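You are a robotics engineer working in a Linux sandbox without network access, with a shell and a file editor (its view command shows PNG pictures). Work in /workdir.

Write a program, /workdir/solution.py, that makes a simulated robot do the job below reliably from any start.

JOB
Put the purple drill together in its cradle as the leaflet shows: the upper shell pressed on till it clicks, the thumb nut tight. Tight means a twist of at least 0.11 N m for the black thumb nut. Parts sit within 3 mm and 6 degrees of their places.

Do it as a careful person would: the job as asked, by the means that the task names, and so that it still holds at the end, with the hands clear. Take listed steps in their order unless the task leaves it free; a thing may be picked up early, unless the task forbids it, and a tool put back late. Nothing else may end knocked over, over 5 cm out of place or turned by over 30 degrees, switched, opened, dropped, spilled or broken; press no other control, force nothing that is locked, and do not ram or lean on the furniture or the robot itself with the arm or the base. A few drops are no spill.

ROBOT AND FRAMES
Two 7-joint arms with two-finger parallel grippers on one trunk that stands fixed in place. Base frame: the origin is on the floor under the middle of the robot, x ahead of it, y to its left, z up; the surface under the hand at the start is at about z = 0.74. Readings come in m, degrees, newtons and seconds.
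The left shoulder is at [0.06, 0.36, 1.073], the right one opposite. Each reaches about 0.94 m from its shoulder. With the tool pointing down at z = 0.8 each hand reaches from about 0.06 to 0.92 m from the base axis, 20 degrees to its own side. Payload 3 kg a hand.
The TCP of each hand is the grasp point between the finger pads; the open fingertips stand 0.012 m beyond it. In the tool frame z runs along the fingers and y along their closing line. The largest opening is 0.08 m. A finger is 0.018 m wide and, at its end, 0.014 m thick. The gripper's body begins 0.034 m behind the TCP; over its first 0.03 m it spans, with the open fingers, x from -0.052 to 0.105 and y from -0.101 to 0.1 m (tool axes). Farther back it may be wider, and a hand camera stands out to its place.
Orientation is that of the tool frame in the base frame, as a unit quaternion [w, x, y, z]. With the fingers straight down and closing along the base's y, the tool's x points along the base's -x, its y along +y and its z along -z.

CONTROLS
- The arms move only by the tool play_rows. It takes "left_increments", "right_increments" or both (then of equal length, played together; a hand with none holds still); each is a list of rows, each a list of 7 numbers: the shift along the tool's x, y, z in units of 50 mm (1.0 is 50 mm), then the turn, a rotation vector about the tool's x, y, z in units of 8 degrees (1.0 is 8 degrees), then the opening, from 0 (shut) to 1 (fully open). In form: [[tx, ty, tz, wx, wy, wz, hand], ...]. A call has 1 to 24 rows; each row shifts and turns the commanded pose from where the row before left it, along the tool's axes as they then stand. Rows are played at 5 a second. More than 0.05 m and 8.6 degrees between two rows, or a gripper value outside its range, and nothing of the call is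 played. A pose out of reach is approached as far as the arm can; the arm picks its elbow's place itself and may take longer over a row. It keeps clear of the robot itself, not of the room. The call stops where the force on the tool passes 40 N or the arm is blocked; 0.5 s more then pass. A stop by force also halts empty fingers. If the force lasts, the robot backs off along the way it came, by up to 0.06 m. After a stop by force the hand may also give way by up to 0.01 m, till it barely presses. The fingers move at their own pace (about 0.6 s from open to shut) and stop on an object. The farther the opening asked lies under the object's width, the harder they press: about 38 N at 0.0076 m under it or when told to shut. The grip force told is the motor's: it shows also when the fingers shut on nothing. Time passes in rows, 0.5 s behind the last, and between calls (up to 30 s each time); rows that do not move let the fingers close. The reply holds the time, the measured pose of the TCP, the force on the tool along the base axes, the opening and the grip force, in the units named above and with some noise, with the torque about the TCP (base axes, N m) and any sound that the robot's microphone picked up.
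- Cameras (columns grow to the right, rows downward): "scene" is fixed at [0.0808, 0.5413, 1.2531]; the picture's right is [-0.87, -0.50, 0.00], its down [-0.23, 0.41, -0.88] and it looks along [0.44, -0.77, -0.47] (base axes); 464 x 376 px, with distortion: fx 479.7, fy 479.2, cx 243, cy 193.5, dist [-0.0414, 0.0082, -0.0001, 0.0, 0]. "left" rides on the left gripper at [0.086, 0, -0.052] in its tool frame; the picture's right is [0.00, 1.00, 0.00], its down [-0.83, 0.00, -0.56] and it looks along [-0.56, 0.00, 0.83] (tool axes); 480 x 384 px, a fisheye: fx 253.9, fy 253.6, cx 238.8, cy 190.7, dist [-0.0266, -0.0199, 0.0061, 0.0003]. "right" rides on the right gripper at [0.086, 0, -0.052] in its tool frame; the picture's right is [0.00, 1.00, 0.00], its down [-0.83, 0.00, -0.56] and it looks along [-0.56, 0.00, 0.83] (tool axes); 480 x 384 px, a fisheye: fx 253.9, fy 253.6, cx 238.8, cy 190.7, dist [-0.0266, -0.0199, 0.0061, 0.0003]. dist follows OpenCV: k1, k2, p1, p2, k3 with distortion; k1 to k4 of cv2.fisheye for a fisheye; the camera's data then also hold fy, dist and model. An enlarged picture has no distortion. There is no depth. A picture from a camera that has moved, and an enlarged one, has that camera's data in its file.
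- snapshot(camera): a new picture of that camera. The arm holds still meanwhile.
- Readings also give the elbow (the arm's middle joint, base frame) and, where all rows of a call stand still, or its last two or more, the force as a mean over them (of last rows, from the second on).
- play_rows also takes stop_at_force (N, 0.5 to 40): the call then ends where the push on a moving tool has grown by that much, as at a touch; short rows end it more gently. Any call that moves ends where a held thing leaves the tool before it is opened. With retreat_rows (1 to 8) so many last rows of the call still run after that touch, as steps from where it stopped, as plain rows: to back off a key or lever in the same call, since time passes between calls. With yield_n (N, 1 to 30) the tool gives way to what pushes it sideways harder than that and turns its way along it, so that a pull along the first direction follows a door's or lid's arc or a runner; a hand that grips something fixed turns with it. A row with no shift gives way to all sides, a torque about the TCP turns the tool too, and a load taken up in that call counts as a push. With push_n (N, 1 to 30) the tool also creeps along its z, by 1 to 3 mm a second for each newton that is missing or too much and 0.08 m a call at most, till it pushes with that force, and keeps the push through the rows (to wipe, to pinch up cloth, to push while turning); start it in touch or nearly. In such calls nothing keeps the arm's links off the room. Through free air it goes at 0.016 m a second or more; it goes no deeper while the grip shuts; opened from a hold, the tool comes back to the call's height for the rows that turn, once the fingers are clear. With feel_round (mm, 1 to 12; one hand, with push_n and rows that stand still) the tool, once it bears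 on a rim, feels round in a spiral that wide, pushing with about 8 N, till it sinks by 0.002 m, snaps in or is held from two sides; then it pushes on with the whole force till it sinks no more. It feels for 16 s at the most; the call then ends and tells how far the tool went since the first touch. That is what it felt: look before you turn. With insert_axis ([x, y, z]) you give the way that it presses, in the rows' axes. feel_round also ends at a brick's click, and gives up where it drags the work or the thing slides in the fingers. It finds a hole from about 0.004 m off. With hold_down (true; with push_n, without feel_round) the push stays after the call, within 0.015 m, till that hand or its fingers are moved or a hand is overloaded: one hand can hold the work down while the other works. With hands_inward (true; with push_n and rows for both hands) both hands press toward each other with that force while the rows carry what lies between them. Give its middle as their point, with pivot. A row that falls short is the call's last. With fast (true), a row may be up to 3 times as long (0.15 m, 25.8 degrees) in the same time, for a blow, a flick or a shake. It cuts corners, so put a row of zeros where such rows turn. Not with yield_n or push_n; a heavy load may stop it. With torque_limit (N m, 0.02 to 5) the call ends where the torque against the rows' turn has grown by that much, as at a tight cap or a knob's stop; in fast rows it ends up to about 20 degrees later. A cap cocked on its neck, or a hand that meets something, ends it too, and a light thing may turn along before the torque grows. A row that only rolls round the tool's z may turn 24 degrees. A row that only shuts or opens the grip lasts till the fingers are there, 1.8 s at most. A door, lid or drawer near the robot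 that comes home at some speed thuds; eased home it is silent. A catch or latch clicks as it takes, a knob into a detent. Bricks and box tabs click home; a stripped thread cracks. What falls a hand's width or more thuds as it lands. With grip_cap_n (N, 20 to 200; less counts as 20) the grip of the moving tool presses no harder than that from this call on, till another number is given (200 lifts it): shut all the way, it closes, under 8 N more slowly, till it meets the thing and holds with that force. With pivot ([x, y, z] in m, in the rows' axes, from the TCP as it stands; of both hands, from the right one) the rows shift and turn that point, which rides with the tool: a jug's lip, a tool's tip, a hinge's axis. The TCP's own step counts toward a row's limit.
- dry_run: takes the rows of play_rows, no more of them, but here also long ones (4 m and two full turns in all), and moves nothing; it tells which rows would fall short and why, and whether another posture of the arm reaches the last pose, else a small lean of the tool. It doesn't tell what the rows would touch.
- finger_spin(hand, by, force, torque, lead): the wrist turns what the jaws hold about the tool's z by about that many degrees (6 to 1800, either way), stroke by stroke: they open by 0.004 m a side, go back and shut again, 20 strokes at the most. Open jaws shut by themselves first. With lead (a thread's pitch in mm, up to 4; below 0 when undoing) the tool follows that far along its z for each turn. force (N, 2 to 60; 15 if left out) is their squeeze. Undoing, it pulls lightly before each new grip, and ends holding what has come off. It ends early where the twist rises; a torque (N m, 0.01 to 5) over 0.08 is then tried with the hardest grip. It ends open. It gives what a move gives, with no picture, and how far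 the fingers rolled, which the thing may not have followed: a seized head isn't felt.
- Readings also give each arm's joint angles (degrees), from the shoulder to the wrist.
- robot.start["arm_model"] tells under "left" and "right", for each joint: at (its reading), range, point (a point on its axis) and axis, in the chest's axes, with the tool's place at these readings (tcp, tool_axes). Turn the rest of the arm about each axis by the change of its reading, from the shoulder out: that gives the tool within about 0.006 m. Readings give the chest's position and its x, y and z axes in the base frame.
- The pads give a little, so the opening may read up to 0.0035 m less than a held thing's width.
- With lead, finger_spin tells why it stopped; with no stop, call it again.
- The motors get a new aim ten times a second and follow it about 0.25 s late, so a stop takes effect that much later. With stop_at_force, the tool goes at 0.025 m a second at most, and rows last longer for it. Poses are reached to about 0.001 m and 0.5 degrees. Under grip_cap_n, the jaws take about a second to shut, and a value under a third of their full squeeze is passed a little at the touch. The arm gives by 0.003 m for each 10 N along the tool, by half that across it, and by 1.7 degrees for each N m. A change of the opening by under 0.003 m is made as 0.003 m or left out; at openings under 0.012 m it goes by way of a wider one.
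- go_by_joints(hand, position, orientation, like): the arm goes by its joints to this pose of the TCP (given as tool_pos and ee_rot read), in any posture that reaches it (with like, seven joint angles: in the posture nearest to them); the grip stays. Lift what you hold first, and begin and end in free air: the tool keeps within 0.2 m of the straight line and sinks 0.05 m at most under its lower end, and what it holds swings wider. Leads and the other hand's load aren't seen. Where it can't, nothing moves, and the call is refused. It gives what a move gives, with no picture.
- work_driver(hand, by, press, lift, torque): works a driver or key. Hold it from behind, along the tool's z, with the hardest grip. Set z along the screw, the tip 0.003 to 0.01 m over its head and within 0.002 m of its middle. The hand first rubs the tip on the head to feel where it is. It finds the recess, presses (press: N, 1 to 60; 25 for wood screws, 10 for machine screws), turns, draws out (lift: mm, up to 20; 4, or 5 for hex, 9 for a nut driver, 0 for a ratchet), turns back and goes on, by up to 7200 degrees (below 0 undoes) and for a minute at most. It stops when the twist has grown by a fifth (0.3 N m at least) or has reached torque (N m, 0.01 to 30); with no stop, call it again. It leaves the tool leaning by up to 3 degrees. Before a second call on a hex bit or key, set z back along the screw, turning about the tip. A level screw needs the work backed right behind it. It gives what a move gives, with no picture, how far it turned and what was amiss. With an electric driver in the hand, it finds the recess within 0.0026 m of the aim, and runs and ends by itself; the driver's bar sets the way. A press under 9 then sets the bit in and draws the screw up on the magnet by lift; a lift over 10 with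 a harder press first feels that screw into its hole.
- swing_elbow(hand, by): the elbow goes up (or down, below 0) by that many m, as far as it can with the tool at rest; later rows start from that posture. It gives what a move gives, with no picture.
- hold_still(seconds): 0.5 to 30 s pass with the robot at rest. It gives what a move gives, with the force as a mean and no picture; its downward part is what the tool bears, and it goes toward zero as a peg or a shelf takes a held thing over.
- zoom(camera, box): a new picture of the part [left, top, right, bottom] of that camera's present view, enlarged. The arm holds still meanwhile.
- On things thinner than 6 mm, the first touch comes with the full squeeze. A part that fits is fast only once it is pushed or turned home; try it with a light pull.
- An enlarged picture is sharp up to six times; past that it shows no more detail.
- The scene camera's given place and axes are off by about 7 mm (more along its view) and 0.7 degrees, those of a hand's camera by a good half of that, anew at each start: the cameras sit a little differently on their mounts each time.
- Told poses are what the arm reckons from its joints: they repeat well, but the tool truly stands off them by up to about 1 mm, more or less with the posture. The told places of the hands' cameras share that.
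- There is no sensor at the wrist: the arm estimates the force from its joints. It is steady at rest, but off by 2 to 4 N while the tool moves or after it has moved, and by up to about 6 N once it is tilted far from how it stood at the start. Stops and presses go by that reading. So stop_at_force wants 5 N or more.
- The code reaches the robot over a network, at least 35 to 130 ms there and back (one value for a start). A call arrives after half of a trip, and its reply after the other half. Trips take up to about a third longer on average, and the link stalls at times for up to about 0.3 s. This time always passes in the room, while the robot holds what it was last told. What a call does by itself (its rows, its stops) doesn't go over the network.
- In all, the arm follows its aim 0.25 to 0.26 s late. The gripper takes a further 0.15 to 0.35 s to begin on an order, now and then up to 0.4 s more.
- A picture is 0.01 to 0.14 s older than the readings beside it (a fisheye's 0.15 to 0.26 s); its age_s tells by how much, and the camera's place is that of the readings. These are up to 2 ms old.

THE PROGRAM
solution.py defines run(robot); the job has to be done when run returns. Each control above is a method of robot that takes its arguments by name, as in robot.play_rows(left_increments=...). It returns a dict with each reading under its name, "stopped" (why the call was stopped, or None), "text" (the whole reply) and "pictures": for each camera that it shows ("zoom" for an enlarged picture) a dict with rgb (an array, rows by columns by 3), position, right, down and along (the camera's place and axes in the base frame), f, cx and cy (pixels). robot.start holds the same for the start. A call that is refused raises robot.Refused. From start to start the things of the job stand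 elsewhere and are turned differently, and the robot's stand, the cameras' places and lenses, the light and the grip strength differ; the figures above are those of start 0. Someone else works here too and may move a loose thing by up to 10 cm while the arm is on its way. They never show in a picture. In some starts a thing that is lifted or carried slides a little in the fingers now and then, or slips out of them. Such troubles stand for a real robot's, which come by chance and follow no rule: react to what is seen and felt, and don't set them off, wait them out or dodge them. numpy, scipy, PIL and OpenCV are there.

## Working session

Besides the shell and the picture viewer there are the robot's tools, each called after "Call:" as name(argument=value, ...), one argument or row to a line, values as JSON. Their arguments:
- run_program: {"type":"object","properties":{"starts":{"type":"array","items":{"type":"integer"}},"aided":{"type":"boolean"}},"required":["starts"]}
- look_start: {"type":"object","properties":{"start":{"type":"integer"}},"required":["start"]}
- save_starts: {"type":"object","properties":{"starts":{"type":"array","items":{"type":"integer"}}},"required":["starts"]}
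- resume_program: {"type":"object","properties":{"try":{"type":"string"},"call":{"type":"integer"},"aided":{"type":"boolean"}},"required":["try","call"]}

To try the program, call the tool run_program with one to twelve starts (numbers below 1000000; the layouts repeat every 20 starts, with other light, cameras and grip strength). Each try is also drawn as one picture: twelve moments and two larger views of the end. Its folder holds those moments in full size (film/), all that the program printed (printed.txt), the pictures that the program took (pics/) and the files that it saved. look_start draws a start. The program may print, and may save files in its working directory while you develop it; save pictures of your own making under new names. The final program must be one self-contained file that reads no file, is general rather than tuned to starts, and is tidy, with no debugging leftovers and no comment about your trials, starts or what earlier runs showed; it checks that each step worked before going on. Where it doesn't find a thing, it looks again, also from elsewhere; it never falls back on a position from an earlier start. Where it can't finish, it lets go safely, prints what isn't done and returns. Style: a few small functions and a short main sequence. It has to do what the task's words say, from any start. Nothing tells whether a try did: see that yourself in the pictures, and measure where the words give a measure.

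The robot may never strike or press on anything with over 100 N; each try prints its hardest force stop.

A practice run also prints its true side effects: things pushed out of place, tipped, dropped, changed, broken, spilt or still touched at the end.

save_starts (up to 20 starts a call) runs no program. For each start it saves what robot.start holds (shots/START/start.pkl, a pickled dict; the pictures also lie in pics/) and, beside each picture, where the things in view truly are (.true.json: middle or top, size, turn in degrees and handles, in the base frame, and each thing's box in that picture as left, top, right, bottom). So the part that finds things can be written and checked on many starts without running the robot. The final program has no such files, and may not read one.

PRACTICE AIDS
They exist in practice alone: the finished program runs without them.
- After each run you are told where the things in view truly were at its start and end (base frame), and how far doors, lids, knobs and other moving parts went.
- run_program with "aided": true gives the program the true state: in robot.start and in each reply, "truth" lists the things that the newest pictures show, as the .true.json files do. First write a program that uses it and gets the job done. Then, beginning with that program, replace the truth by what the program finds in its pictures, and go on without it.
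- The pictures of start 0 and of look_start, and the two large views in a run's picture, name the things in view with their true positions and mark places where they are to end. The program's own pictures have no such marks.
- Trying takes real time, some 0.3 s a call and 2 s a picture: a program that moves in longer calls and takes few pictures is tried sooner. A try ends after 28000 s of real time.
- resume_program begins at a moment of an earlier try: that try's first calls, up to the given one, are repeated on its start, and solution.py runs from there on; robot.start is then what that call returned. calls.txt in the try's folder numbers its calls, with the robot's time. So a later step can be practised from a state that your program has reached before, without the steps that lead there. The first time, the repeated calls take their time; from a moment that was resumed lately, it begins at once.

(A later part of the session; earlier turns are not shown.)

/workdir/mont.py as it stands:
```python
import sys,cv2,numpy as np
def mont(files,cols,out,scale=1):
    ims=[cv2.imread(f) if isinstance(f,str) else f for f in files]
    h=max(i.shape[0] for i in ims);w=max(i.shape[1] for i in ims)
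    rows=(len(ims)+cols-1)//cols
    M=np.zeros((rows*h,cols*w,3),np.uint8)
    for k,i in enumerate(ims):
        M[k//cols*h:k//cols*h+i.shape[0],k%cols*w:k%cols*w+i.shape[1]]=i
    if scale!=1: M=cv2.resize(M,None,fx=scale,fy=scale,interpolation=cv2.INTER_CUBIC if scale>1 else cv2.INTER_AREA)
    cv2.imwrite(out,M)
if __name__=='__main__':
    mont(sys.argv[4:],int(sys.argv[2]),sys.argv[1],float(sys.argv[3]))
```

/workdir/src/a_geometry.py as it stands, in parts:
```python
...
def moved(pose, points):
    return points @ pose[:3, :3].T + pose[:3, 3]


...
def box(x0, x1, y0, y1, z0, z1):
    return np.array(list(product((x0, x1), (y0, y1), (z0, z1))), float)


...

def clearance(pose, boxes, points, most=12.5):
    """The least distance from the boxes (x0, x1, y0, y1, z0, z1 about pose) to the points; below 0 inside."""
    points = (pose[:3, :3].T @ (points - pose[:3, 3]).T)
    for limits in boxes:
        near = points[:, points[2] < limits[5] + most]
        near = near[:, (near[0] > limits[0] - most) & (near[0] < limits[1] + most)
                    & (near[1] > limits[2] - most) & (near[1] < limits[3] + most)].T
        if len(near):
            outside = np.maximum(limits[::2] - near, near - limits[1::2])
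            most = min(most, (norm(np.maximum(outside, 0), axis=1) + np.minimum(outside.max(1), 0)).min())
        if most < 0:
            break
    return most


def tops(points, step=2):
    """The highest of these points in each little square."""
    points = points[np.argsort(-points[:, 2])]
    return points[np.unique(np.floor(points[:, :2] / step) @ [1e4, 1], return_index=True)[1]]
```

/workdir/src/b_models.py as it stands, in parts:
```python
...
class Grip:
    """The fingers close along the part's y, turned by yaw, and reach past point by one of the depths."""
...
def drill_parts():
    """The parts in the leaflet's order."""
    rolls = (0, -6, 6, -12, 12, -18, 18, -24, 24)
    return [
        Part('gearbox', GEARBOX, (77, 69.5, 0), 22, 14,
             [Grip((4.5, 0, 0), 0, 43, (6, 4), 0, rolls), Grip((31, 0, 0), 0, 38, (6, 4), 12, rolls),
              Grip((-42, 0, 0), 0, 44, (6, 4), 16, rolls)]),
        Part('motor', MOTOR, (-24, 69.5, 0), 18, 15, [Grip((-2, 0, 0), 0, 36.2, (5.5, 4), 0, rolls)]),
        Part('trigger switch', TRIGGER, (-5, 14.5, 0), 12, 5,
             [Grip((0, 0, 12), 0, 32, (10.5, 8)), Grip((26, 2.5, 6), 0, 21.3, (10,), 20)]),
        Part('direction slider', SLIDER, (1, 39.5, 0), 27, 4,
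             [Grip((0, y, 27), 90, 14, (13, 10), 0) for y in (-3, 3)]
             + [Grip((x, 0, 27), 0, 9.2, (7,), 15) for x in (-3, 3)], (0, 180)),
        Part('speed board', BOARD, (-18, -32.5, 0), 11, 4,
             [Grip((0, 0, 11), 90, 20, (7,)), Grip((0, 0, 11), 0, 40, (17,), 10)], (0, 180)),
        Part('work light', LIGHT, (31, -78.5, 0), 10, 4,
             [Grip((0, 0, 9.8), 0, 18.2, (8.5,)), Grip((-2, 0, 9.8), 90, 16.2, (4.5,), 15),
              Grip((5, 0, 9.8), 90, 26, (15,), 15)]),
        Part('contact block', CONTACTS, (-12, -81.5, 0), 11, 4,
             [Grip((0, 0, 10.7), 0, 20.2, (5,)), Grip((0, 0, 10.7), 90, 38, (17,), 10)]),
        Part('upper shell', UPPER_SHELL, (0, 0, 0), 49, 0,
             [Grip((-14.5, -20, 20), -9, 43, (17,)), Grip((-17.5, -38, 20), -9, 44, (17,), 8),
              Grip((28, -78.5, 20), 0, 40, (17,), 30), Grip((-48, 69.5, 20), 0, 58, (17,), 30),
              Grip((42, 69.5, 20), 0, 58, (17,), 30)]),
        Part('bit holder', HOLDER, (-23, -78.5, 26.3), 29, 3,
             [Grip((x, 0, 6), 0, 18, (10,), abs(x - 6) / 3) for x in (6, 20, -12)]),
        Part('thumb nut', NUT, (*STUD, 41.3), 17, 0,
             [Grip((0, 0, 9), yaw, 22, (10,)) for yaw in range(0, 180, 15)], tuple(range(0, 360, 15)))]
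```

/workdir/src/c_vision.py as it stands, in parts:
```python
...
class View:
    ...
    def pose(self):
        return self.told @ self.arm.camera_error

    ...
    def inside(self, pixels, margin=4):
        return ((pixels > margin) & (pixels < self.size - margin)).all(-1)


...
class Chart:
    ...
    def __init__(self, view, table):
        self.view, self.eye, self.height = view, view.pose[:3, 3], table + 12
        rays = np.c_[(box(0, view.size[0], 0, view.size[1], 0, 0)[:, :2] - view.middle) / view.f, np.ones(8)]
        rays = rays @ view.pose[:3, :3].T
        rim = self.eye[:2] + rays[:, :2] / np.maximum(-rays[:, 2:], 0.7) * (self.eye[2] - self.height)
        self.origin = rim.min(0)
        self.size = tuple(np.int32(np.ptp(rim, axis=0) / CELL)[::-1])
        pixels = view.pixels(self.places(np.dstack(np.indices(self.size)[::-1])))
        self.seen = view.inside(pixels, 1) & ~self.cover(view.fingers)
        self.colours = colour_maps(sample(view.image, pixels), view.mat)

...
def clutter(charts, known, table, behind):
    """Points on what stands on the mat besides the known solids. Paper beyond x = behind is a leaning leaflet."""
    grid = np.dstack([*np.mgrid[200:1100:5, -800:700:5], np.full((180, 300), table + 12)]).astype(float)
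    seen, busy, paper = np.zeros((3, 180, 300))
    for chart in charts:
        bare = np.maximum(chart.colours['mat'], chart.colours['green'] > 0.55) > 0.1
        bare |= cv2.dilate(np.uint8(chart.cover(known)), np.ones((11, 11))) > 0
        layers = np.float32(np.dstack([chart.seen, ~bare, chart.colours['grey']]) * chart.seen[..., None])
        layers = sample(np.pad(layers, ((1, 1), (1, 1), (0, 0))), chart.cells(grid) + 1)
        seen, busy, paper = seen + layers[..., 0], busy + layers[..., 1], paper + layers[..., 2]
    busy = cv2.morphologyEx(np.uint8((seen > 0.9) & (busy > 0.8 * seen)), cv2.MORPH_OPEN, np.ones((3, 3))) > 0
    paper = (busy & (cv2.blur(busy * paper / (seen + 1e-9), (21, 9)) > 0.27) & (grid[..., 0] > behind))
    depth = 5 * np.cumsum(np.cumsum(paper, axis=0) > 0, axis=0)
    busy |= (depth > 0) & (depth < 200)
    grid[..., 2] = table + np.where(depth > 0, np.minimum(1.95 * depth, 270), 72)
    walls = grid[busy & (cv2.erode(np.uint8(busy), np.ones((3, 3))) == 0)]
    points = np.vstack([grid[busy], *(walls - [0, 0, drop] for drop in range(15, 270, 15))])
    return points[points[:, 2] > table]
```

```bash
cd /workdir && cat src/e_bench.py dev.py t6.py t7.py t5.py
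```

```text
# ---------------------------------------------------------------- the bench

class Bench:
    """The two arms and all that is known about the things on the table."""

    def __init__(self, robot):
        self.robot = robot
        self.arms = [Arm(robot, 'right'), Arm(robot, 'left')]
        self.parts = drill_parts()
        self.table = 740.0
        self.shell = self.stand = None
        self.clutter = np.zeros((0, 3))

    def things(self, but=None):
        known = [(LOWER_SHELL, self.shell), (STAND, self.stand)]
        known += [(part.shape, part.pose) for part in self.parts if part is not but]
        return [(shape, pose) for shape, pose in known if pose is not None]

    def solids(self, but=None):
        return [solid for shape, pose in self.things(but) for solid in shape.at(pose)]

    def points(self, but=None):
        return tops(np.vstack([np.zeros((0, 3)), *(moved(pose, shape.skin) for shape, pose in self.things(but))]))

    def upright(self, shape):
        return frame(z=self.table - shape.bottom(np.eye(4)))

    def nearer_arm(self, place):
        return min(self.arms, key=lambda arm: norm(place[:2] - arm.shoulder[:2]) + 100 * arm.sign)

    def park(self, arm):
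        home = tool_pose((330, 450 * arm.sign, self.table + 330), -90 * arm.sign)
        if apart(arm.pose, home)[0] > 20:
            self.glide(arm, home)

    def travel(self, arm, goal):
        """Take the hand to goal, with the other one out of its way."""
        self.park(next(other for other in self.arms if other is not arm))
        self.glide(arm, goal)

    def glide(self, arm, goal):
        """Go up, across and down, no higher than the things on the way make it necessary."""
        boxes = hand_boxes(arm.opening)
        if arm.load:
            corners = moved(arm.held, arm.load.shape.corners)
            boxes = np.vstack([boxes, np.c_[corners.min(0), corners.max(0)].ravel()])
        points = np.vstack([self.points(but=arm.load), self.clutter])
        routes = []
        for rise, back in product((0, 15, 30, 50, 80, 120), (0, 100)):
            top = max(arm.aim[2, 3], goal[2, 3]) + rise
            first, last = (arm.drawn_in(raised(pose, top - pose[2, 3]), 5) for pose in (arm.aim, goal))
            way = arm.line(first, last, 10)
            stops = [first, frame(x=-back) @ way[len(way) // 2], last]
            way = [first, *arm.line(*stops[:2], 15), *arm.line(*stops[1:], 15)]
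            high = points[points[:, 2] > top - 150]
            routes.append((min(clearance(pose, boxes, high) for pose in way), stops))
            if routes[-1][0] > 12:
                break
        first, middle, last = max(routes, key=lambda route: route[0])[1]
        for leg in [first], [middle, last], [goal]:
            if max(apart(arm.aim, leg[-1])) > 1:
                arm.go(leg)

    def look_down(self, arm, place, reach=200):
        """A chart of the table around this place, taken from straight above."""
        out = place[:2] - arm.shoulder[:2]
        yaw = -arm.sign * min(180, 195 - arm.sign * np.degrees(np.arctan2(out[1], out[0])))
        camera = tool_pose((*place[:2], self.table + 400), yaw) @ frame(ry=22)
        self.travel(arm, arm.drawn_in(camera @ frame(*-arm.mount[:3, 3])))
        return arm.look(box(-reach, reach, -reach, reach, 0, 0) + [*place[:2], self.table])

    def survey(self, shift=(0, 0)):
        """Views that cover the part of the table which the arms reach."""
        right, left = self.arms
        tiles = [(left, 470, 330), (left, 770, 330), (right, 470, -230), (right, 470, -510),
                 (right, 770, -510), (right, 770, -230), (right, 770, 50), (right, 470, 50)]
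        return [self.look_down(arm, np.add((x, y), shift)) for arm, x, y in tiles]

    def calibrate(self, arm):
        """See the empty shell from all round, to learn its place and the camera's place on the hand."""
        views, target = [], self.shell[:3, 3]
        for yaw, pitch in (180, 28), (170, -5), (100, 20), (80, -15), (0, 10), (-10, -20), (-55, 0):
            turn = tool_pose((0, 0, 0), -arm.sign * yaw) @ frame(ry=pitch)
            back = moved(turn, np.array([0.42, 0, -0.91])) * 215
            self.travel(arm, arm.drawn_in(frame(*target + back) @ turn @ frame(*-arm.mount[:3, 3]), 40))
            views.append(arm.look(moved(self.shell, LOWER_SHELL.points)))
        starts = [max((fit(LOWER_SHELL, self.shell @ frame(x, y), [view], (6, 6, 0.5, 0.2, 0.2, 1), width=4)
                       for x, y in product((-6, 0, 6), repeat=2)), key=lambda found: found[1])[0] for view in views]
        pose, arm.camera_error = reconcile(views, starts, self.shell)
        pose, merit = fit(LOWER_SHELL, pose, views, (3, 3, 3, 0.3, 0.3, 1), width=1.5, calibrate=True)
        if merit < 0.4:
            raise Trouble(f'the {arm.side} camera did not make out the lower shell')
        arm.shell = self.shell = pose
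        self.table = pose[2, 3] - SHELL_HEIGHT

    def explore(self):
        """Find the cradle, the parts and whatever else stands about."""
        for shift in (0, 0), (-60, 90), (40, -90):
            views = self.survey(shift)
            charts = [Chart(view, self.table) for view in views]
            matches = search(LOWER_SHELL, [self.upright(LOWER_SHELL)], charts, [])
            if matches:
                break
        else:
            raise Trouble('the cradle was not found')
        self.shell = matches[0][1]
        self.clutter = clutter(charts, self.solids(), self.table, self.shell[0, 3] + 120)
        for arm in self.arms[::-1]:
            self.calibrate(arm)
        charts = [Chart(view, self.table) for view in views]
        for part in sorted(self.parts, key=lambda part: -part.shape.length):
            self.spot(part, charts)
        self.clutter = clutter(charts, self.solids(), self.table, self.shell[0, 3] + 120)

    def spot(self, part, charts, guesses=()):
        """Look for the part in these charts and note where it is."""
        standing = part.shape is SLIDER
        if standing:
            self.stand = None
        shape = SLIDER_IN_STAND if standing else part.shape
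        matches = search(shape, [self.upright(shape)], charts, self.solids(but=part), guesses)
        part.pose = matches[0][1] if matches else None
        if standing:
            self.stand = part.pose
        return part.pose is not None

    def find(self, part, near=None):
        """Look for the part around a place, then everywhere."""
        if near is not None and self.spot(part, [Chart(self.look_down(self.nearer_arm(near), near), self.table)]):
            return
        for shift in (-50, 80), (30, -70):
            if self.spot(part, [Chart(view, self.table) for view in self.survey(shift)]):
                return
        raise Trouble(f'the {part.name} was not found')


def reconcile(views, poses, pose):
    """The one pose of a thing, and the camera's error, that explain where it seemed to be in each view."""
    def misfit(v):
        return np.r_[np.concatenate([(view.told @ frame(*v[6:]) @ inv(view.pose) @ seemed - pose @ frame(*v[:6]))[:2, 3]
                                     for view, seemed in zip(views, poses)]), v / [9, 9, 3, 0.01, 0.01, 0.01, 4, 4, 4, 0.4, 0.4, 0.4]]
    best = least_squares(misfit, np.zeros(12), loss='soft_l1').x
    return pose @ frame(*best[:6]), frame(*best[6:])


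# ---------------------------------------------------------------- choosing a grip

@dataclass
class Plan:
    """The arm takes the part with the tool at grip (in the part's frame) and lets go lift above goal."""
    cost: float
    arm: Arm
    grip: np.ndarray
    width: float
    opening: float = None
    goal: np.ndarray = None
    release: float = None
    lift: float = None
    seats: bool = True


def holds(bench, part):
    """Every way in which an arm could hold the part, the plainest first."""
    found = []
    for grip in part.grips:
        for flip, pitch, roll, depth in product((0, 180), range(-30, 31, 6), grip.rolls, grip.depths):
            tool = frame(*grip.point, rz=grip.yaw + flip) @ DOWN @ frame(ry=pitch) @ frame(rx=roll) @ frame(z=depth - 12)
            cost = grip.cost + 0.7 * abs(pitch) + 1.2 * abs(roll) + 3 * (grip.depths[0] - depth)
            found += [Plan(cost + 3 * (arm.sign + 1), arm, tool, grip.width, release=grip.width + 5 + 0.2 * abs(roll))
                      for arm in bench.arms]
    return sorted(found, key=lambda plan: plan.cost)


def strain(bench, arm, tool):
    """What it costs to be at the limit of the arm's reach, or close to the clutter."""
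    if not arm.reaches(tool):
        return np.inf
    return (0.5 * max(0, 35 - arm.spare_reach(tool)) + 0.3 * max(0, arm.wrist_yaw(tool)[1] - 135)
            + 3 * max(0, 8 - clearance(tool, hand_boxes(50), bench.clutter)))


def room(bench, tool, opening, points):
    """How much room the hand has here, to the table and to these points."""
    boxes = hand_boxes(opening)
    lowest = tool[2, 3] + np.minimum(boxes[:, ::2] * tool[2, :3], boxes[:, 1::2] * tool[2, :3]).sum(1).min()
    return min(clearance(tool, boxes, points), 2 * (lowest - bench.table))


def taking(bench, plan, part, pose, points):
    """The plan, with the opening that gets the fingers round the part at this pose."""
    tool = pose @ plan.grip
    cost = strain(bench, plan.arm, tool)
    if cost == np.inf or clearance(plan.grip, hand_boxes(plan.width + 2), part.shape.skin) < 0.2:
        return replace(plan, cost=np.inf)
    spare, side = max((min(side, room(bench, tool, plan.width + 2 * side, points)), side) for side in (6, 4, 2.5, 1.5))
    cost += 3 * max(0, 4 - spare) ** 2 if spare > 0.3 else np.inf
    return replace(plan, cost=plan.cost + cost + apart(plan.arm.pose, tool)[1] / 40, opening=plan.width + 2 * side)


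def leaving(bench, plan, goal, drop, points):
    """The plan, with the least height over goal at which the fingers can let go."""
    cost = strain(bench, plan.arm, goal @ plan.grip)
    for lift in range(drop + 1) if cost < np.inf else ():
        if room(bench, raised(goal, lift) @ plan.grip, plan.release, points) > 1.2:
            return replace(plan, cost=plan.cost + cost + 1.5 * lift, goal=goal, lift=lift)
    return replace(plan, cost=np.inf)


def cheapest(plans, step):
    """The best that step makes of these plans, which come in the order of their costs."""
    best = replace(plans[0], cost=np.inf)
    for plan in plans:
        if plan.cost >= best.cost:
            break
        best = min(best, step(plan), key=lambda plan: plan.cost)
    return best


def seating(bench, plan, part, points):
    if plan.cost == np.inf or (part.shape is NUT and plan.grip[2, 2] > -0.9999):
        return replace(plan, cost=np.inf)
    seats = [plan.arm.shell @ frame(*part.seat, rz=turn) for turn in part.turns]
    seats = sorted(seats, key=lambda seat: plan.arm.wrist_yaw(seat @ plan.grip)[1])[:6]
    return min((leaving(bench, plan, seat, part.drop, points) for seat in seats), key=lambda plan: plan.cost)


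def free_places(bench, part, points):
    """Bare places on the mat where the part could be set down, the handiest first."""
    places = np.mgrid[400:700:20, -460:460:20].reshape(2, -1).T
    space = KDTree(np.vstack([points, bench.clutter])[:, :2]).query(places)[0] - part.shape.length / 2
    cost = (norm(places - bench.shell[:2, 3], axis=1) + 0.5 * norm(places - part.pose[:2, 3], axis=1)
            + 20 * np.maximum(0, 45 - space))
    return places[np.argsort(cost)[:40:8]]


def choose(bench, part):
    """The best way to take the part: straight to its seat, or first to a place where it is easier to take."""
    points, plans = bench.points(but=part), holds(bench, part)
    direct = cheapest(plans, lambda plan: seating(bench, taking(bench, plan, part, part.pose, points), part, points))
    first = cheapest(plans, lambda plan: taking(bench, plan, part, part.pose, points))
    second = cheapest(plans, lambda plan: seating(bench, plan, part, points))
    if direct.cost < np.inf and direct.cost < first.cost + second.cost + 35:
        return direct
    if first.cost + second.cost == np.inf:
        raise Trouble(f'there is no way to grip the {part.name}')
    goals = [frame(*place, rz=yaw) @ bench.upright(part.shape)
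             for place in free_places(bench, part, points) for yaw in range(0, 360, 30)]
    goal = min(goals, key=lambda goal: leaving(bench, first, goal, 0, points).cost
               + taking(bench, second, part, goal, points).cost)
    return replace(first, goal=goal, lift=0, seats=False)
import glob,pickle,cv2,numpy as np,time
from mont import mont
for f in sorted(glob.glob('/workdir/src/[a-e]_*.py')): exec(compile(open(f).read(),f,'exec'))
class FakeArm:
    def __init__(s,side='right'):
        s.side=side; s.camera_error=np.eye(4); s.opening=80; s.mat=None
        M=np.eye(4); a=np.array([-.562,0,.827]); a/=norm(a); r=np.array([0,1.,0]); M[:3,:3]=np.array([r,np.cross(a,r),a]).T; M[:3,3]=86.3,0,-52; s.mount=M
NAMES={'drill gearbox':(GEARBOX,(0,0,22)),'drill motor':(MOTOR,(0,0,18)),'trigger switch':(TRIGGER,(-14,0,12)),'direction slider':(SLIDER_IN_STAND,(0,0,29)),'speed control board':(BOARD,(0,0,11)),'work light':(LIGHT,(-5,0,10)),'contact block':(CONTACTS,(0,7.5,11)),'upper drill shell':(UPPER_SHELL,(0,0,0)),'bit holder':(HOLDER,(0,0,6)),'black thumb nut':(NUT,(0,0,9)),'lower drill shell':(LOWER_SHELL,(0,0,38)),'slider stand':(STAND,(0,0,29))}
def tpose(t):
    sh,o=NAMES[t['name']]
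    return frame(1000*t['centre'][0],1000*t['centre'][1],740,rz=t['yaw'])@frame(*o)
def overlay(view,items,scale=1):
    im=np.clip(view.image,0,255).astype(np.uint8)[:,:,::-1].copy()
    if scale!=1: im=cv2.resize(im,None,fx=scale,fy=scale,interpolation=cv2.INTER_CUBIC)
    for sh,p in items:
        P,_=sh.edges_from(moved(inv(p),view.pose[:3,3]))
        for u in (view.pixels(moved(p,P))+.5)*scale-.5:
            u=np.round(u).astype(int)
            if (u>=0).all() and u[0]<im.shape[1] and u[1]<im.shape[0]: im[u[1],u[0]]=(255,255,0)
    return im
def survey(s,D=[]):
    if not D: D.append(pickle.load(open('/workdir/tmp/survey.pkl','rb')))
    out,T=D[0][s]; A={k:FakeArm(k) for k in('left','right')}
    if s==13: T['lower drill shell']=dict(name='lower drill shell',centre=[.621,-.103,.79],yaw=-90)
    return [View(A[k],p) for k,p,xy in out],{k:tpose(t) for k,t in T.items() if k in NAMES}
from dev import *
import sys
KEY=['drill gearbox','drill motor','trigger switch','direction slider','speed control board','work light','contact block','upper drill shell','bit holder','black thumb nut']
CL=pickle.load(open('tmp/clutter.pkl','rb'))
class Rb: pass
def bench_of(s):
    r=Rb(); r.start=pickle.load(open(f'shots/{s}/start.pkl','rb')); b=Bench(r); V,T=survey(s)
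    b.shell=T['lower drill shell']; b.stand=T['direction slider']; b.clutter=CL[s]
    for a in b.arms: a.shell=b.shell
    for p,k in zip(b.parts,KEY): p.pose=T[k]
    return b
def desc(p):
    z=p.grip[:3,:3].T@[0,0,-1]
    return f'{p.arm.side[0].upper()}{p.cost:.0f}'+(f' p{np.degrees(np.arcsin(z[0])):.0f}' if abs(z[0])>.01 else '')+(f' r{np.degrees(np.arcsin(z[1])):.0f}' if abs(z[1])>.01 else '')+(f' l{p.lift}' if p.lift else '')+(f' s{(p.opening-p.width)/2}' if p.opening-p.width<7.9 else '')
if __name__=='__main__':
  for s in map(int,sys.argv[1:]):
    b=bench_of(s); o=f'{s:2d}'; t0=time.time()
    for part in b.parts:
        o+='|'+part.name.split()[-1][:3]+' '
        try:
            for k in range(3):
                p=choose(b,part); o+=desc(p); part.pose=p.goal
                if p.seats: break
                o+=' >> '
        except Trouble: o+='NONE'
        part.pose=b.shell@frame(*part.seat)
    print(o,f'{time.time()-t0:.0f}s',flush=True)
from t6 import *
def why(tool,op,pts):
    return [round(clearance(tool,b[None],pts),1) for b in hand_boxes(op)]
import timeit
b=bench_of(3); b.parts[0].pose=b.shell@frame(*b.parts[0].seat); part=b.parts[1]; pts=b.points(part); print(len(pts),len(b.clutter))
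seat=b.shell@frame(*part.seat); n=0
for p in holds(b,part):
    t=seat@p.grip
    if p.arm.reaches(t):
        p.opening=99; print(desc(p),round(p.arm.spare_reach(t)),[round(room(b,raised(t,l),p.release,pts),1) for l in (10,12,15,18)],why(raised(t,15),p.release,pts), 'own',round(clearance(p.grip,hand_boxes(p.width+2),part.shape.skin),1),'tbl',round(room(b,part.pose@p.grip,p.width+6,pts[:0]),1)); n+=1
        if n>7: break
print(timeit.timeit(lambda:room(b,t,40,pts),number=100)*10,'ms', timeit.timeit(lambda:strain(b,p.arm,t),number=100)*10)
b=bench_of(11); part=b.parts[4]
for q in b.parts[:4]: q.pose=b.shell@frame(*q.seat)
pts=b.points(part); n=0
for p in holds(b,part):
    t=part.pose@p.grip
    if p.arm.reaches(t):
        p.opening=99; print(desc(p),p.width,round(p.arm.spare_reach(t)),why(t,p.width+5,pts),'own',round(clearance(p.grip,hand_boxes(p.width+2),part.shape.skin),1)); n+=1
        if n>7: break
from dev import *
ims=[]; CL={}
for s in range(20):
    V,T=survey(s); C=[Chart(v,740) for v in V]
    K=[x for k,p in T.items() for x in NAMES[k][0].at(p)]
    P=clutter(C,K,740,T['lower drill shell'][0,3]+120); CL[s]=P
    im=np.full((450,750,3),255,np.uint8); f=lambda P:np.int32(np.c_[(700-P[:,1])/2,(1100-P[:,0])/2])
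    for x in K: cv2.fillConvexPoly(im,cv2.convexHull(f(x.corners)),(200,100,0))
    for u,z in zip(f(P),P[:,2]): cv2.circle(im,u,1,(0,int(min(255,z-740)),255) if z!=812 else (0,140,0),-1)
    ims.append(im)
    m=search(SLIDER_IN_STAND,[frame(z=769)],C,[x for k,p in T.items() if 'slider' not in k for x in NAMES[k][0].at(p)])
    print(s,[(round(a,2),int(apart(p,T['direction slider'])[0]),int(apart(p,T['direction slider'])[1])) for a,p in m][:1],[round(a,2) for a,p in m if apart(p,T['direction slider'])[0]>20][:1],end='; ')
pickle.dump(CL,open('tmp/clutter.pkl','wb'))
mont(ims,4,'tmp/a.png',.6)
```

View /workdir/start0/pics/000_scene.png

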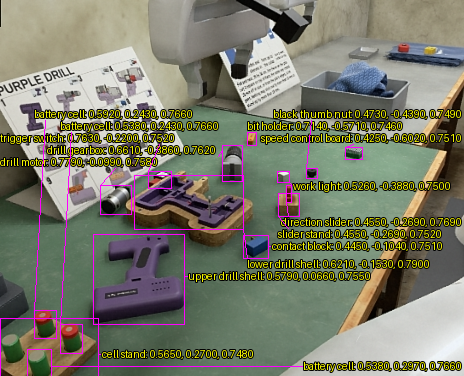

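```bash
cd /workdir && ls runs runs/005_start2 runs/005_start2/* | head -80; cat ex1.py mont.py; cat start0/pics/*.true.json 2>/dev/null | head -0; cat shots/0/pics/*scene*.true.json | head -c 2500
```

```text
runs/005_start2/calls.txt
runs/005_start2/film.png
runs/005_start2/log.pkl
runs/005_start2/printed.txt
runs/005_start2/solution.py

runs:
002_start0
003_start0
004_start2
005_start2
006_start3
007_start0
008_start0
009_start1
009_start10
009_start11
009_start12
009_start2
009_start3
009_start4
009_start5
009_start6
009_start7
009_start8
009_start9
010_start13
010_start14
010_start15
010_start16
010_start17
010_start18
010_start19

runs/005_start2:
calls.txt
film
film.png
log.pkl
pics
printed.txt
solution.py

runs/005_start2/film:
00_0s.png
01_13s.png
02_20s.png
03_32s.png
04_38s.png
05_50s.png
06_56s.png
07_67s.png
08_72s.png
09_83s.png
10_89s.png
11_95s.png

runs/005_start2/pics:
000_left.json
000_left.png
000_right.json
000_right.png
000_scene.json
000_scene.png
006_zoom.json
006_zoom.png
007_zoom.json
007_zoom.png
008_zoom.json
008_zoom.png
012_zoom.json
012_zoom.png
013_zoom.json
013_zoom.png
017_zoom.json
017_zoom.png
018_zoom.json
018_zoom.png
024_zoom.json
024_zoom.png
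import pickle
def overhead(arm, x, y, height=400):
    out = np.array([x, y]) - arm.shoulder[:2]
    yaw = np.clip(np.degrees(np.arctan2(out[1], out[0])) * -arm.sign + 185, 0, 180) * -arm.sign
    return tool_pose((x, y, 740 + height), yaw) @ frame(ry=22) @ frame(-86, 0, 52)
def run(robot):
    L=Arm(robot,'left'); R=Arm(robot,'right'); out=[]
    for A,spots in ((L,[(470,330),(770,330)]),(R,[(470,-510),(770,-510),(770,-230),(470,-230),(470,50),(770,50)])):
        for x,y in spots:
            p=overhead(A,x,y)
            s=A.move(p); A.rest()
            print(A.side,x,y,s,np.round(apart(p,A.pose),1),A.spare_reach(p),A.wrist_yaw(p))
            v=A.look(box(x-200,x+200,y-200,y+200,740,740)); out.append((A.side,v.picture,(x,y)))
        if A is L: A.move(tool_pose((350,480,1080),-90))
    pickle.dump(out,open('log.pkl','wb'))
import sys,cv2,numpy as np
def mont(files,cols,out,scale=1):
    ims=[cv2.imread(f) if isinstance(f,str) else f for f in files]
    h=max(i.shape[0] for i in ims);w=max(i.shape[1] for i in ims)
    rows=(len(ims)+cols-1)//cols
    M=np.zeros((rows*h,cols*w,3),np.uint8)
    for k,i in enumerate(ims):
        M[k//cols*h:k//cols*h+i.shape[0],k%cols*w:k%cols*w+i.shape[1]]=i
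    if scale!=1: M=cv2.resize(M,None,fx=scale,fy=scale,interpolation=cv2.INTER_CUBIC if scale>1 else cv2.INTER_AREA)
    cv2.imwrite(out,M)
if __name__=='__main__':
    mont(sys.argv[4:],int(sys.argv[2]),sys.argv[1],float(sys.argv[3]))
{"time_s": 0.0, "things": [{"name": "drill motor", "centre": [0.779, -0.099, 0.758], "size": [0.072, 0.036, 0.036], "yaw": -78.0, "tilt": 0, "foot_top_z": [0.74, 0.776], "box": [100, 185, 131, 214]}, {"name": "drill gearbox", "centre": [0.661, -0.386, 0.762], "size": [0.137, 0.044, 0.044], "yaw": -62.0, "tilt": 0, "foot_top_z": [0.74, 0.784], "box": [222, 145, 242, 181]}, {"name": "trigger switch", "centre": [0.763, -0.22, 0.752], "size": [0.056, 0.032, 0.024], "yaw": 87.0, "tilt": 0, "foot_top_z": [0.74, 0.764], "box": [148, 171, 171, 188]}, {"name": "speed control board", "centre": [0.425, -0.602, 0.751], "size": [0.022, 0.04, 0.022], "yaw": 86.0, "tilt": 0, "foot_top_z": [0.74, 0.762], "box": [345, 147, 362, 159]}, {"name": "contact block", "centre": [0.445, -0.104, 0.751], "size": [0.038, 0.035, 0.022], "yaw": 74.0, "tilt": 0, "foot_top_z": [0.74, 0.762], "box": [243, 235, 268, 258]}, {"name": "work light", "centre": [0.526, -0.388, 0.75], "size": [0.026, 0.018, 0.02], "yaw": -23.0, "tilt": 0, "foot_top_z": [0.74, 0.76], "box": [277, 171, 289, 182]}, {"name": "direction slider", "centre": [0.455, -0.269, 0.769], "size": [0.024, 0.009, 0.054], "yaw": -62.0, "tilt": 0, "foot_top_z": [0.742, 0.796], "box": [286, 185, 291, 202]}, {"name": "bit holder", "centre": [0.714, -0.571, 0.746], "size": [0.064, 0.018, 0.012], "yaw": -68.0, "tilt": 0, "foot_top_z": [0.74, 0.752], "box": [247, 132, 256, 145]}, {"name": "upper drill shell", "centre": [0.579, 0.066, 0.755], "size": [0.138, 0.197, 0.029], "yaw": 44.0, "tilt": 0, "foot_top_z": [0.74, 0.769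], "box": [93, 234, 184, 324]}, {"name": "black thumb nut", "centre": [0.473, -0.439, 0.749], "size": [0.023, 0.022, 0.018], "yaw": 154.0, "tilt": 0, "foot_top_z": [0.74, 0.758], "box": [306, 168, 317, 178]}, {"name": "slider stand", "centre": [0.455, -0.269, 0.752], "size": [0.05, 0.04, 0.024], "yaw": -62.0, "tilt": 0, "foot_top_z": [0.74, 0.764], "box": [278, 193, 299, 216]}, {"name": "battery cell", "centre": [0.538, 0.243, 0.766], "size": [0.022, 0.022, 0.043], "yaw": 90.0, "tilt": 0, "foot_top_z": [0.745, 0.788], "box": [60, 324, 82, 353]}, {"name": "battery cell", "centre": [0.592, 0.243, 0.766], "size": [0.022, 0.022, 0.043], "yaw": 90.0, "tilt": 0, "foot_top_z": [0.745, 0.788], "box": [34, 310, 56, 338]}, {"name": "lower drill shell", "centre": [0.621, -0.153, 0.79], "size": [0.138, 0.197, 0.075], "yaw": -90.0, "tilt": 0, "foot_top_z": [0.752, 0.827], "box": [134, 175, 243, 229]}, {"name": "battery cell", "centre
```

```bash
cd /workdir && python - <<'E'
import re
def sub(f,a,b):
    s=open(f).read(); assert s.count(a)==1,(f,a,s.count(a)); open(f,'w').write(s.replace(a,b))
sub('src/a_geometry.py','''    points = (pose[:3, :3].T @ (points - pose[:3, 3]).T)
    for limits in boxes:
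''','''    corners = moved(pose, box(*boxes[0]))
    for limits in boxes[1:]:
        corners = np.vstack([corners, moved(pose, box(*limits))])
    points = (pose[:3, :3].T @ (points - pose[:3, 3]).T)
    for limits in boxes:
''') if 0 else None
s=open('src/a_geometry.py').read()
i=s.index('\n\ndef clearance'); j=s.index('def tops')
s=s[:i]+'''
def extents(pose, boxes):
    """The least and the greatest x, y, z of each box (x0, x1, y0, y1, z0, z1 about pose)."""
    middle = moved(pose, (boxes[:, 1::2] + boxes[:, ::2]) / 2)
    half = (boxes[:, 1::2] - boxes[:, ::2]) / 2 @ np.abs(pose[:3, :3]).T
    return middle - half, middle + half


def within(points, low, high):
    for axis in 2, 0, 1:
        points = points[(points[:, axis] > low[axis]) & (points[:, axis] < high[axis])]
    return points


def clearance(pose, boxes, points, most=12.5):
    """The least distance from the boxes about pose to the points; below 0 inside."""
    lows, highs = extents(pose, boxes)
    points = within(points, lows.min(0) - most, highs.max(0) + most)
    for limits, low, high in zip(boxes, lows, highs):
        near = (within(points, low - most, high + most) - pose[:3, 3]) @ pose[:3, :3]
        if len(near):
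            outside = np.maximum(limits[::2] - near, near - limits[1::2])
            most = min(most, (norm(np.maximum(outside, 0), axis=1) + np.minimum(outside.max(1), 0)).min())
        if most < 0:
            break
    return most


'''+s[j:]
open('src/a_geometry.py','w').write(s)
sub('src/e_bench.py','''    lowest = tool[2, 3] + np.minimum(boxes[:, ::2] * tool[2, :3], boxes[:, 1::2] * tool[2, :3]).sum(1).min()
    return min(clearance(tool, boxes, points), 2 * (lowest - bench.table))''','''    return min(clearance(tool, boxes, points), 2 * (extents(tool, boxes)[0][:, 2].min() - bench.table))''')
sub('src/b_models.py','[Grip((-14.5, -20, 20), -9, 43, (17,)), Grip((-17.5, -38, 20), -9, 44, (17,), 8),','[Grip((-14.5, -20, 20), 81, 44, (17,)), Grip((-17.5, -38, 20), 81, 45, (17,), 8),')
sub('src/b_models.py','''(-24, 69.5, 0), 18, 15, [Grip((-2, 0, 0), 0, 36.2, (5.5, 4), 0, rolls)]),''','''(-24, 69.5, 0), 26, 17, [Grip((-2, 0, 0), 0, 36.2, (5.5, 4), 0, rolls)]),''')
sub('src/b_models.py','''Grip((26, 2.5, 6), 0, 21.3, (10,), 20)]),''','''Grip((26, 2.5, 6), 0, 21.3, (10,), 20),
              Grip((12.5, 2.5, 12), 90, 53, (17,), 20)]),''')
sub('src/b_models.py','''abs(x - 6) / 3) for x in (6, 20, -12)]),''','''abs(x - 6) / 3) for x in (6, 20, -12)]
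             + [Grip((0, 0, 6), 90, 64, (10,), 15)]),''')
sub('src/c_vision.py','np.maximum(-rays[:, 2:], 0.7)','np.maximum(-rays[:, 2:], 0.3)')
sub('src/c_vision.py','''walls = grid[busy & (cv2.erode(np.uint8(busy), np.ones((3, 3))) == 0)]
    points = np.vstack([grid[busy], *(walls''','''walls = grid[busy & (cv2.erode(np.uint8(busy), np.ones((3, 3))) == 0)]
    points = np.vstack([grid[::2, ::2][busy[::2, ::2]], *(walls''')
sub('src/c_vision.py','for drop in range(15, 270, 15))])','for drop in range(0, 270, 20))])')
E
export OMP_NUM_THREADS=1; time python t5.py && (python t6.py 0 1 2 3 4 5 6 7 8 9 > tmp/o1 & python t6.py 10 11 12 13 14 15 16 17 18 19 > tmp/o2; wait; cat tmp/o1 tmp/o2)
```

```text
0 [(np.float64(0.48), 3, 179)] []; 1 [(np.float64(0.54), 6, 179)] []; 2 [(np.float64(0.57), 2, 0)] []; 3 [(np.float64(0.44), 2, 179)] [np.float64(0.24)]; 4 [(np.float64(0.55), 5, 179)] [np.float64(0.22)]; 5 [(np.float64(0.38), 6, 0)] [np.float64(0.21)]; 6 [(np.float64(0.43), 6, 179)] [np.float64(0.23)]; 7 [(np.float64(0.46), 6, 0)] []; 8 [(np.float64(0.38), 3, 179)] []; 9 [(np.float64(0.48), 2, 179)] [np.float64(0.22)]; 10 [(np.float64(0.52), 1, 179)] []; 11 [(np.float64(0.46), 1, 179)] []; 12 [(np.float64(0.4), 3, 179)] [np.float64(0.27)]; 13 [(np.float64(0.44), 4, 0)] []; 14 [(np.float64(0.54), 0, 178)] [np.float64(0.23)]; 15 [(np.float64(0.39), 11, 0)] []; 16 [(np.float64(0.42), 6, 179)] [np.float64(0.2)]; 17 [(np.float64(0.5), 4, 1)] [np.float64(0.22)]; 18 [(np.float64(0.48), 3, 0)] [np.float64(0.2)]; 19 [(np.float64(0.49), 10, 179)] [np.float64(0.23)];  0|gea R3|mot R77 l6 s2.5|swi R29 p-12 >> R2 l1|sli R1|boa R0|lig R4|blo R10 >> R0|she R2|hol R3|nut R0 11s
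 1|gea R2|mot L22 l6|swi R3 l1|sli R0|boa R2|lig NONE|blo R87 p24 >> R1|she L6|hol R2|nut R0 6s
 2|gea R5|mot R12 l7|swi R4 l1|sli R0|boa R0|lig R0|blo R1|she R0|hol R4|nut R0 2s
 3|gea R43 p24 r5 l5|mot R4 >> L74 p6 r-18 l17|swi R29 p18 l4|sli R30 p-18 l3|boa R7|lig R2|blo R1|she L11|hol R1|nut R0 16s
 4|gea R11 r6 >> R16 p6|mot R12 p6 r-6 >> L25 l7|swi L8 l1|sli L7|boa R1|lig R1|blo R2|she L7|hol R2|nut R0 13s
 5|gea R30 r12 l5|mot R33 p12 l7|swi R5 l1|sli R1|boa R0|lig R3|blo R2|she L8|hol R16|nut R9 p12 >> R0 8s
 6|gea R4|mot R37 l6|swi R6 l1|sli R1|boa R24 s1.5|lig R1|blo R4|she L7|hol R2|nut R0 3s
 7|gea R2|mot R63 r-24 s1.5 >> L17 l7|swi R6 l1|sli R0|boa L9|lig R30 p18 >> R0|blo R3|she L8|hol R3|nut R0 12s
 8|gea R5|mot L21 l7|swi R3 l1|sli R0|boa R0|lig R3|blo R4|she R2|hol R0|nut R1 2s
 9|gea R3|mot R12 l7|swi L13 l1|sli R1|boa R1|lig R3|blo R1 >> R0|she L8|hol R4|nut R0 2s
10|gea R1|mot R103 p-6 l7 s2.5|swi R3 l1|sli R0|boa R2|lig R27 p-18 l3|blo R36|she R3|hol NONE|nut R33 10s
11|gea R2|mot R19 p6 l8|swi R2 l1|sli R0|boa R91 p-18 >> R0|lig R10 p-6 l1|blo L14 p6 >> R0|she R6 p6|hol R0|nut R53 5s
12|gea R18 p24 >> R37 r12 l7|mot R2 >> L74 p6 r-18 l17|swi R32 p18 l4|sli R31 p18 l3|boa R5|lig NONE|blo R1|she L9|hol R13|nut R19 p24 >> R0 28s
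13|gea R2|mot R31 r18 >> R10 l7|swi R6 l1|sli R0|boa R1|lig R1 >> R0|blo NONE|she R0|hol R17|nut R0 6s
14|gea R3|mot R16 p6 r-6 >> R32 p12 l9|swi R1 >> R2 l1|sli R0|boa R0|lig R3|blo R2|she L8|hol R10|nut R0 9s
15|gea R7 p6|mot R1 >> L17 l7|swi R17 p6 l2|sli L6|boa R32|lig L16 l3|blo NONE|she L7|hol R1|nut R0 6s
16|gea R61 p-12 r18 l12|mot R18 l7|swi R4 l1|sli R0|boa NONE|lig R3|blo R3|she L6|hol R95|nut NONE 6s
17|gea R2|mot R11 l7|swi R2 l1|sli R0|boa R31 p6 >> R1|lig R1|blo R10 >> R0|she L7|hol R5|nut R0 3s
18|gea R1 >> R0|mot L31 r-6 l11|swi R7 p6 l2|sli R0|boa L42 p-12|lig NONE|blo R0|she L7|hol R8|nut R0 8s
19|gea NONE|mot R54 r12 l13|swi R3 l1|sli R5 p6|boa R1|lig R31 p12 s2.5 >> R1|blo R0|she L7|hol R31 p-6|nut R0 8s
real	1m4.863s
user	1m4.849s
sys	0m2.020s
```

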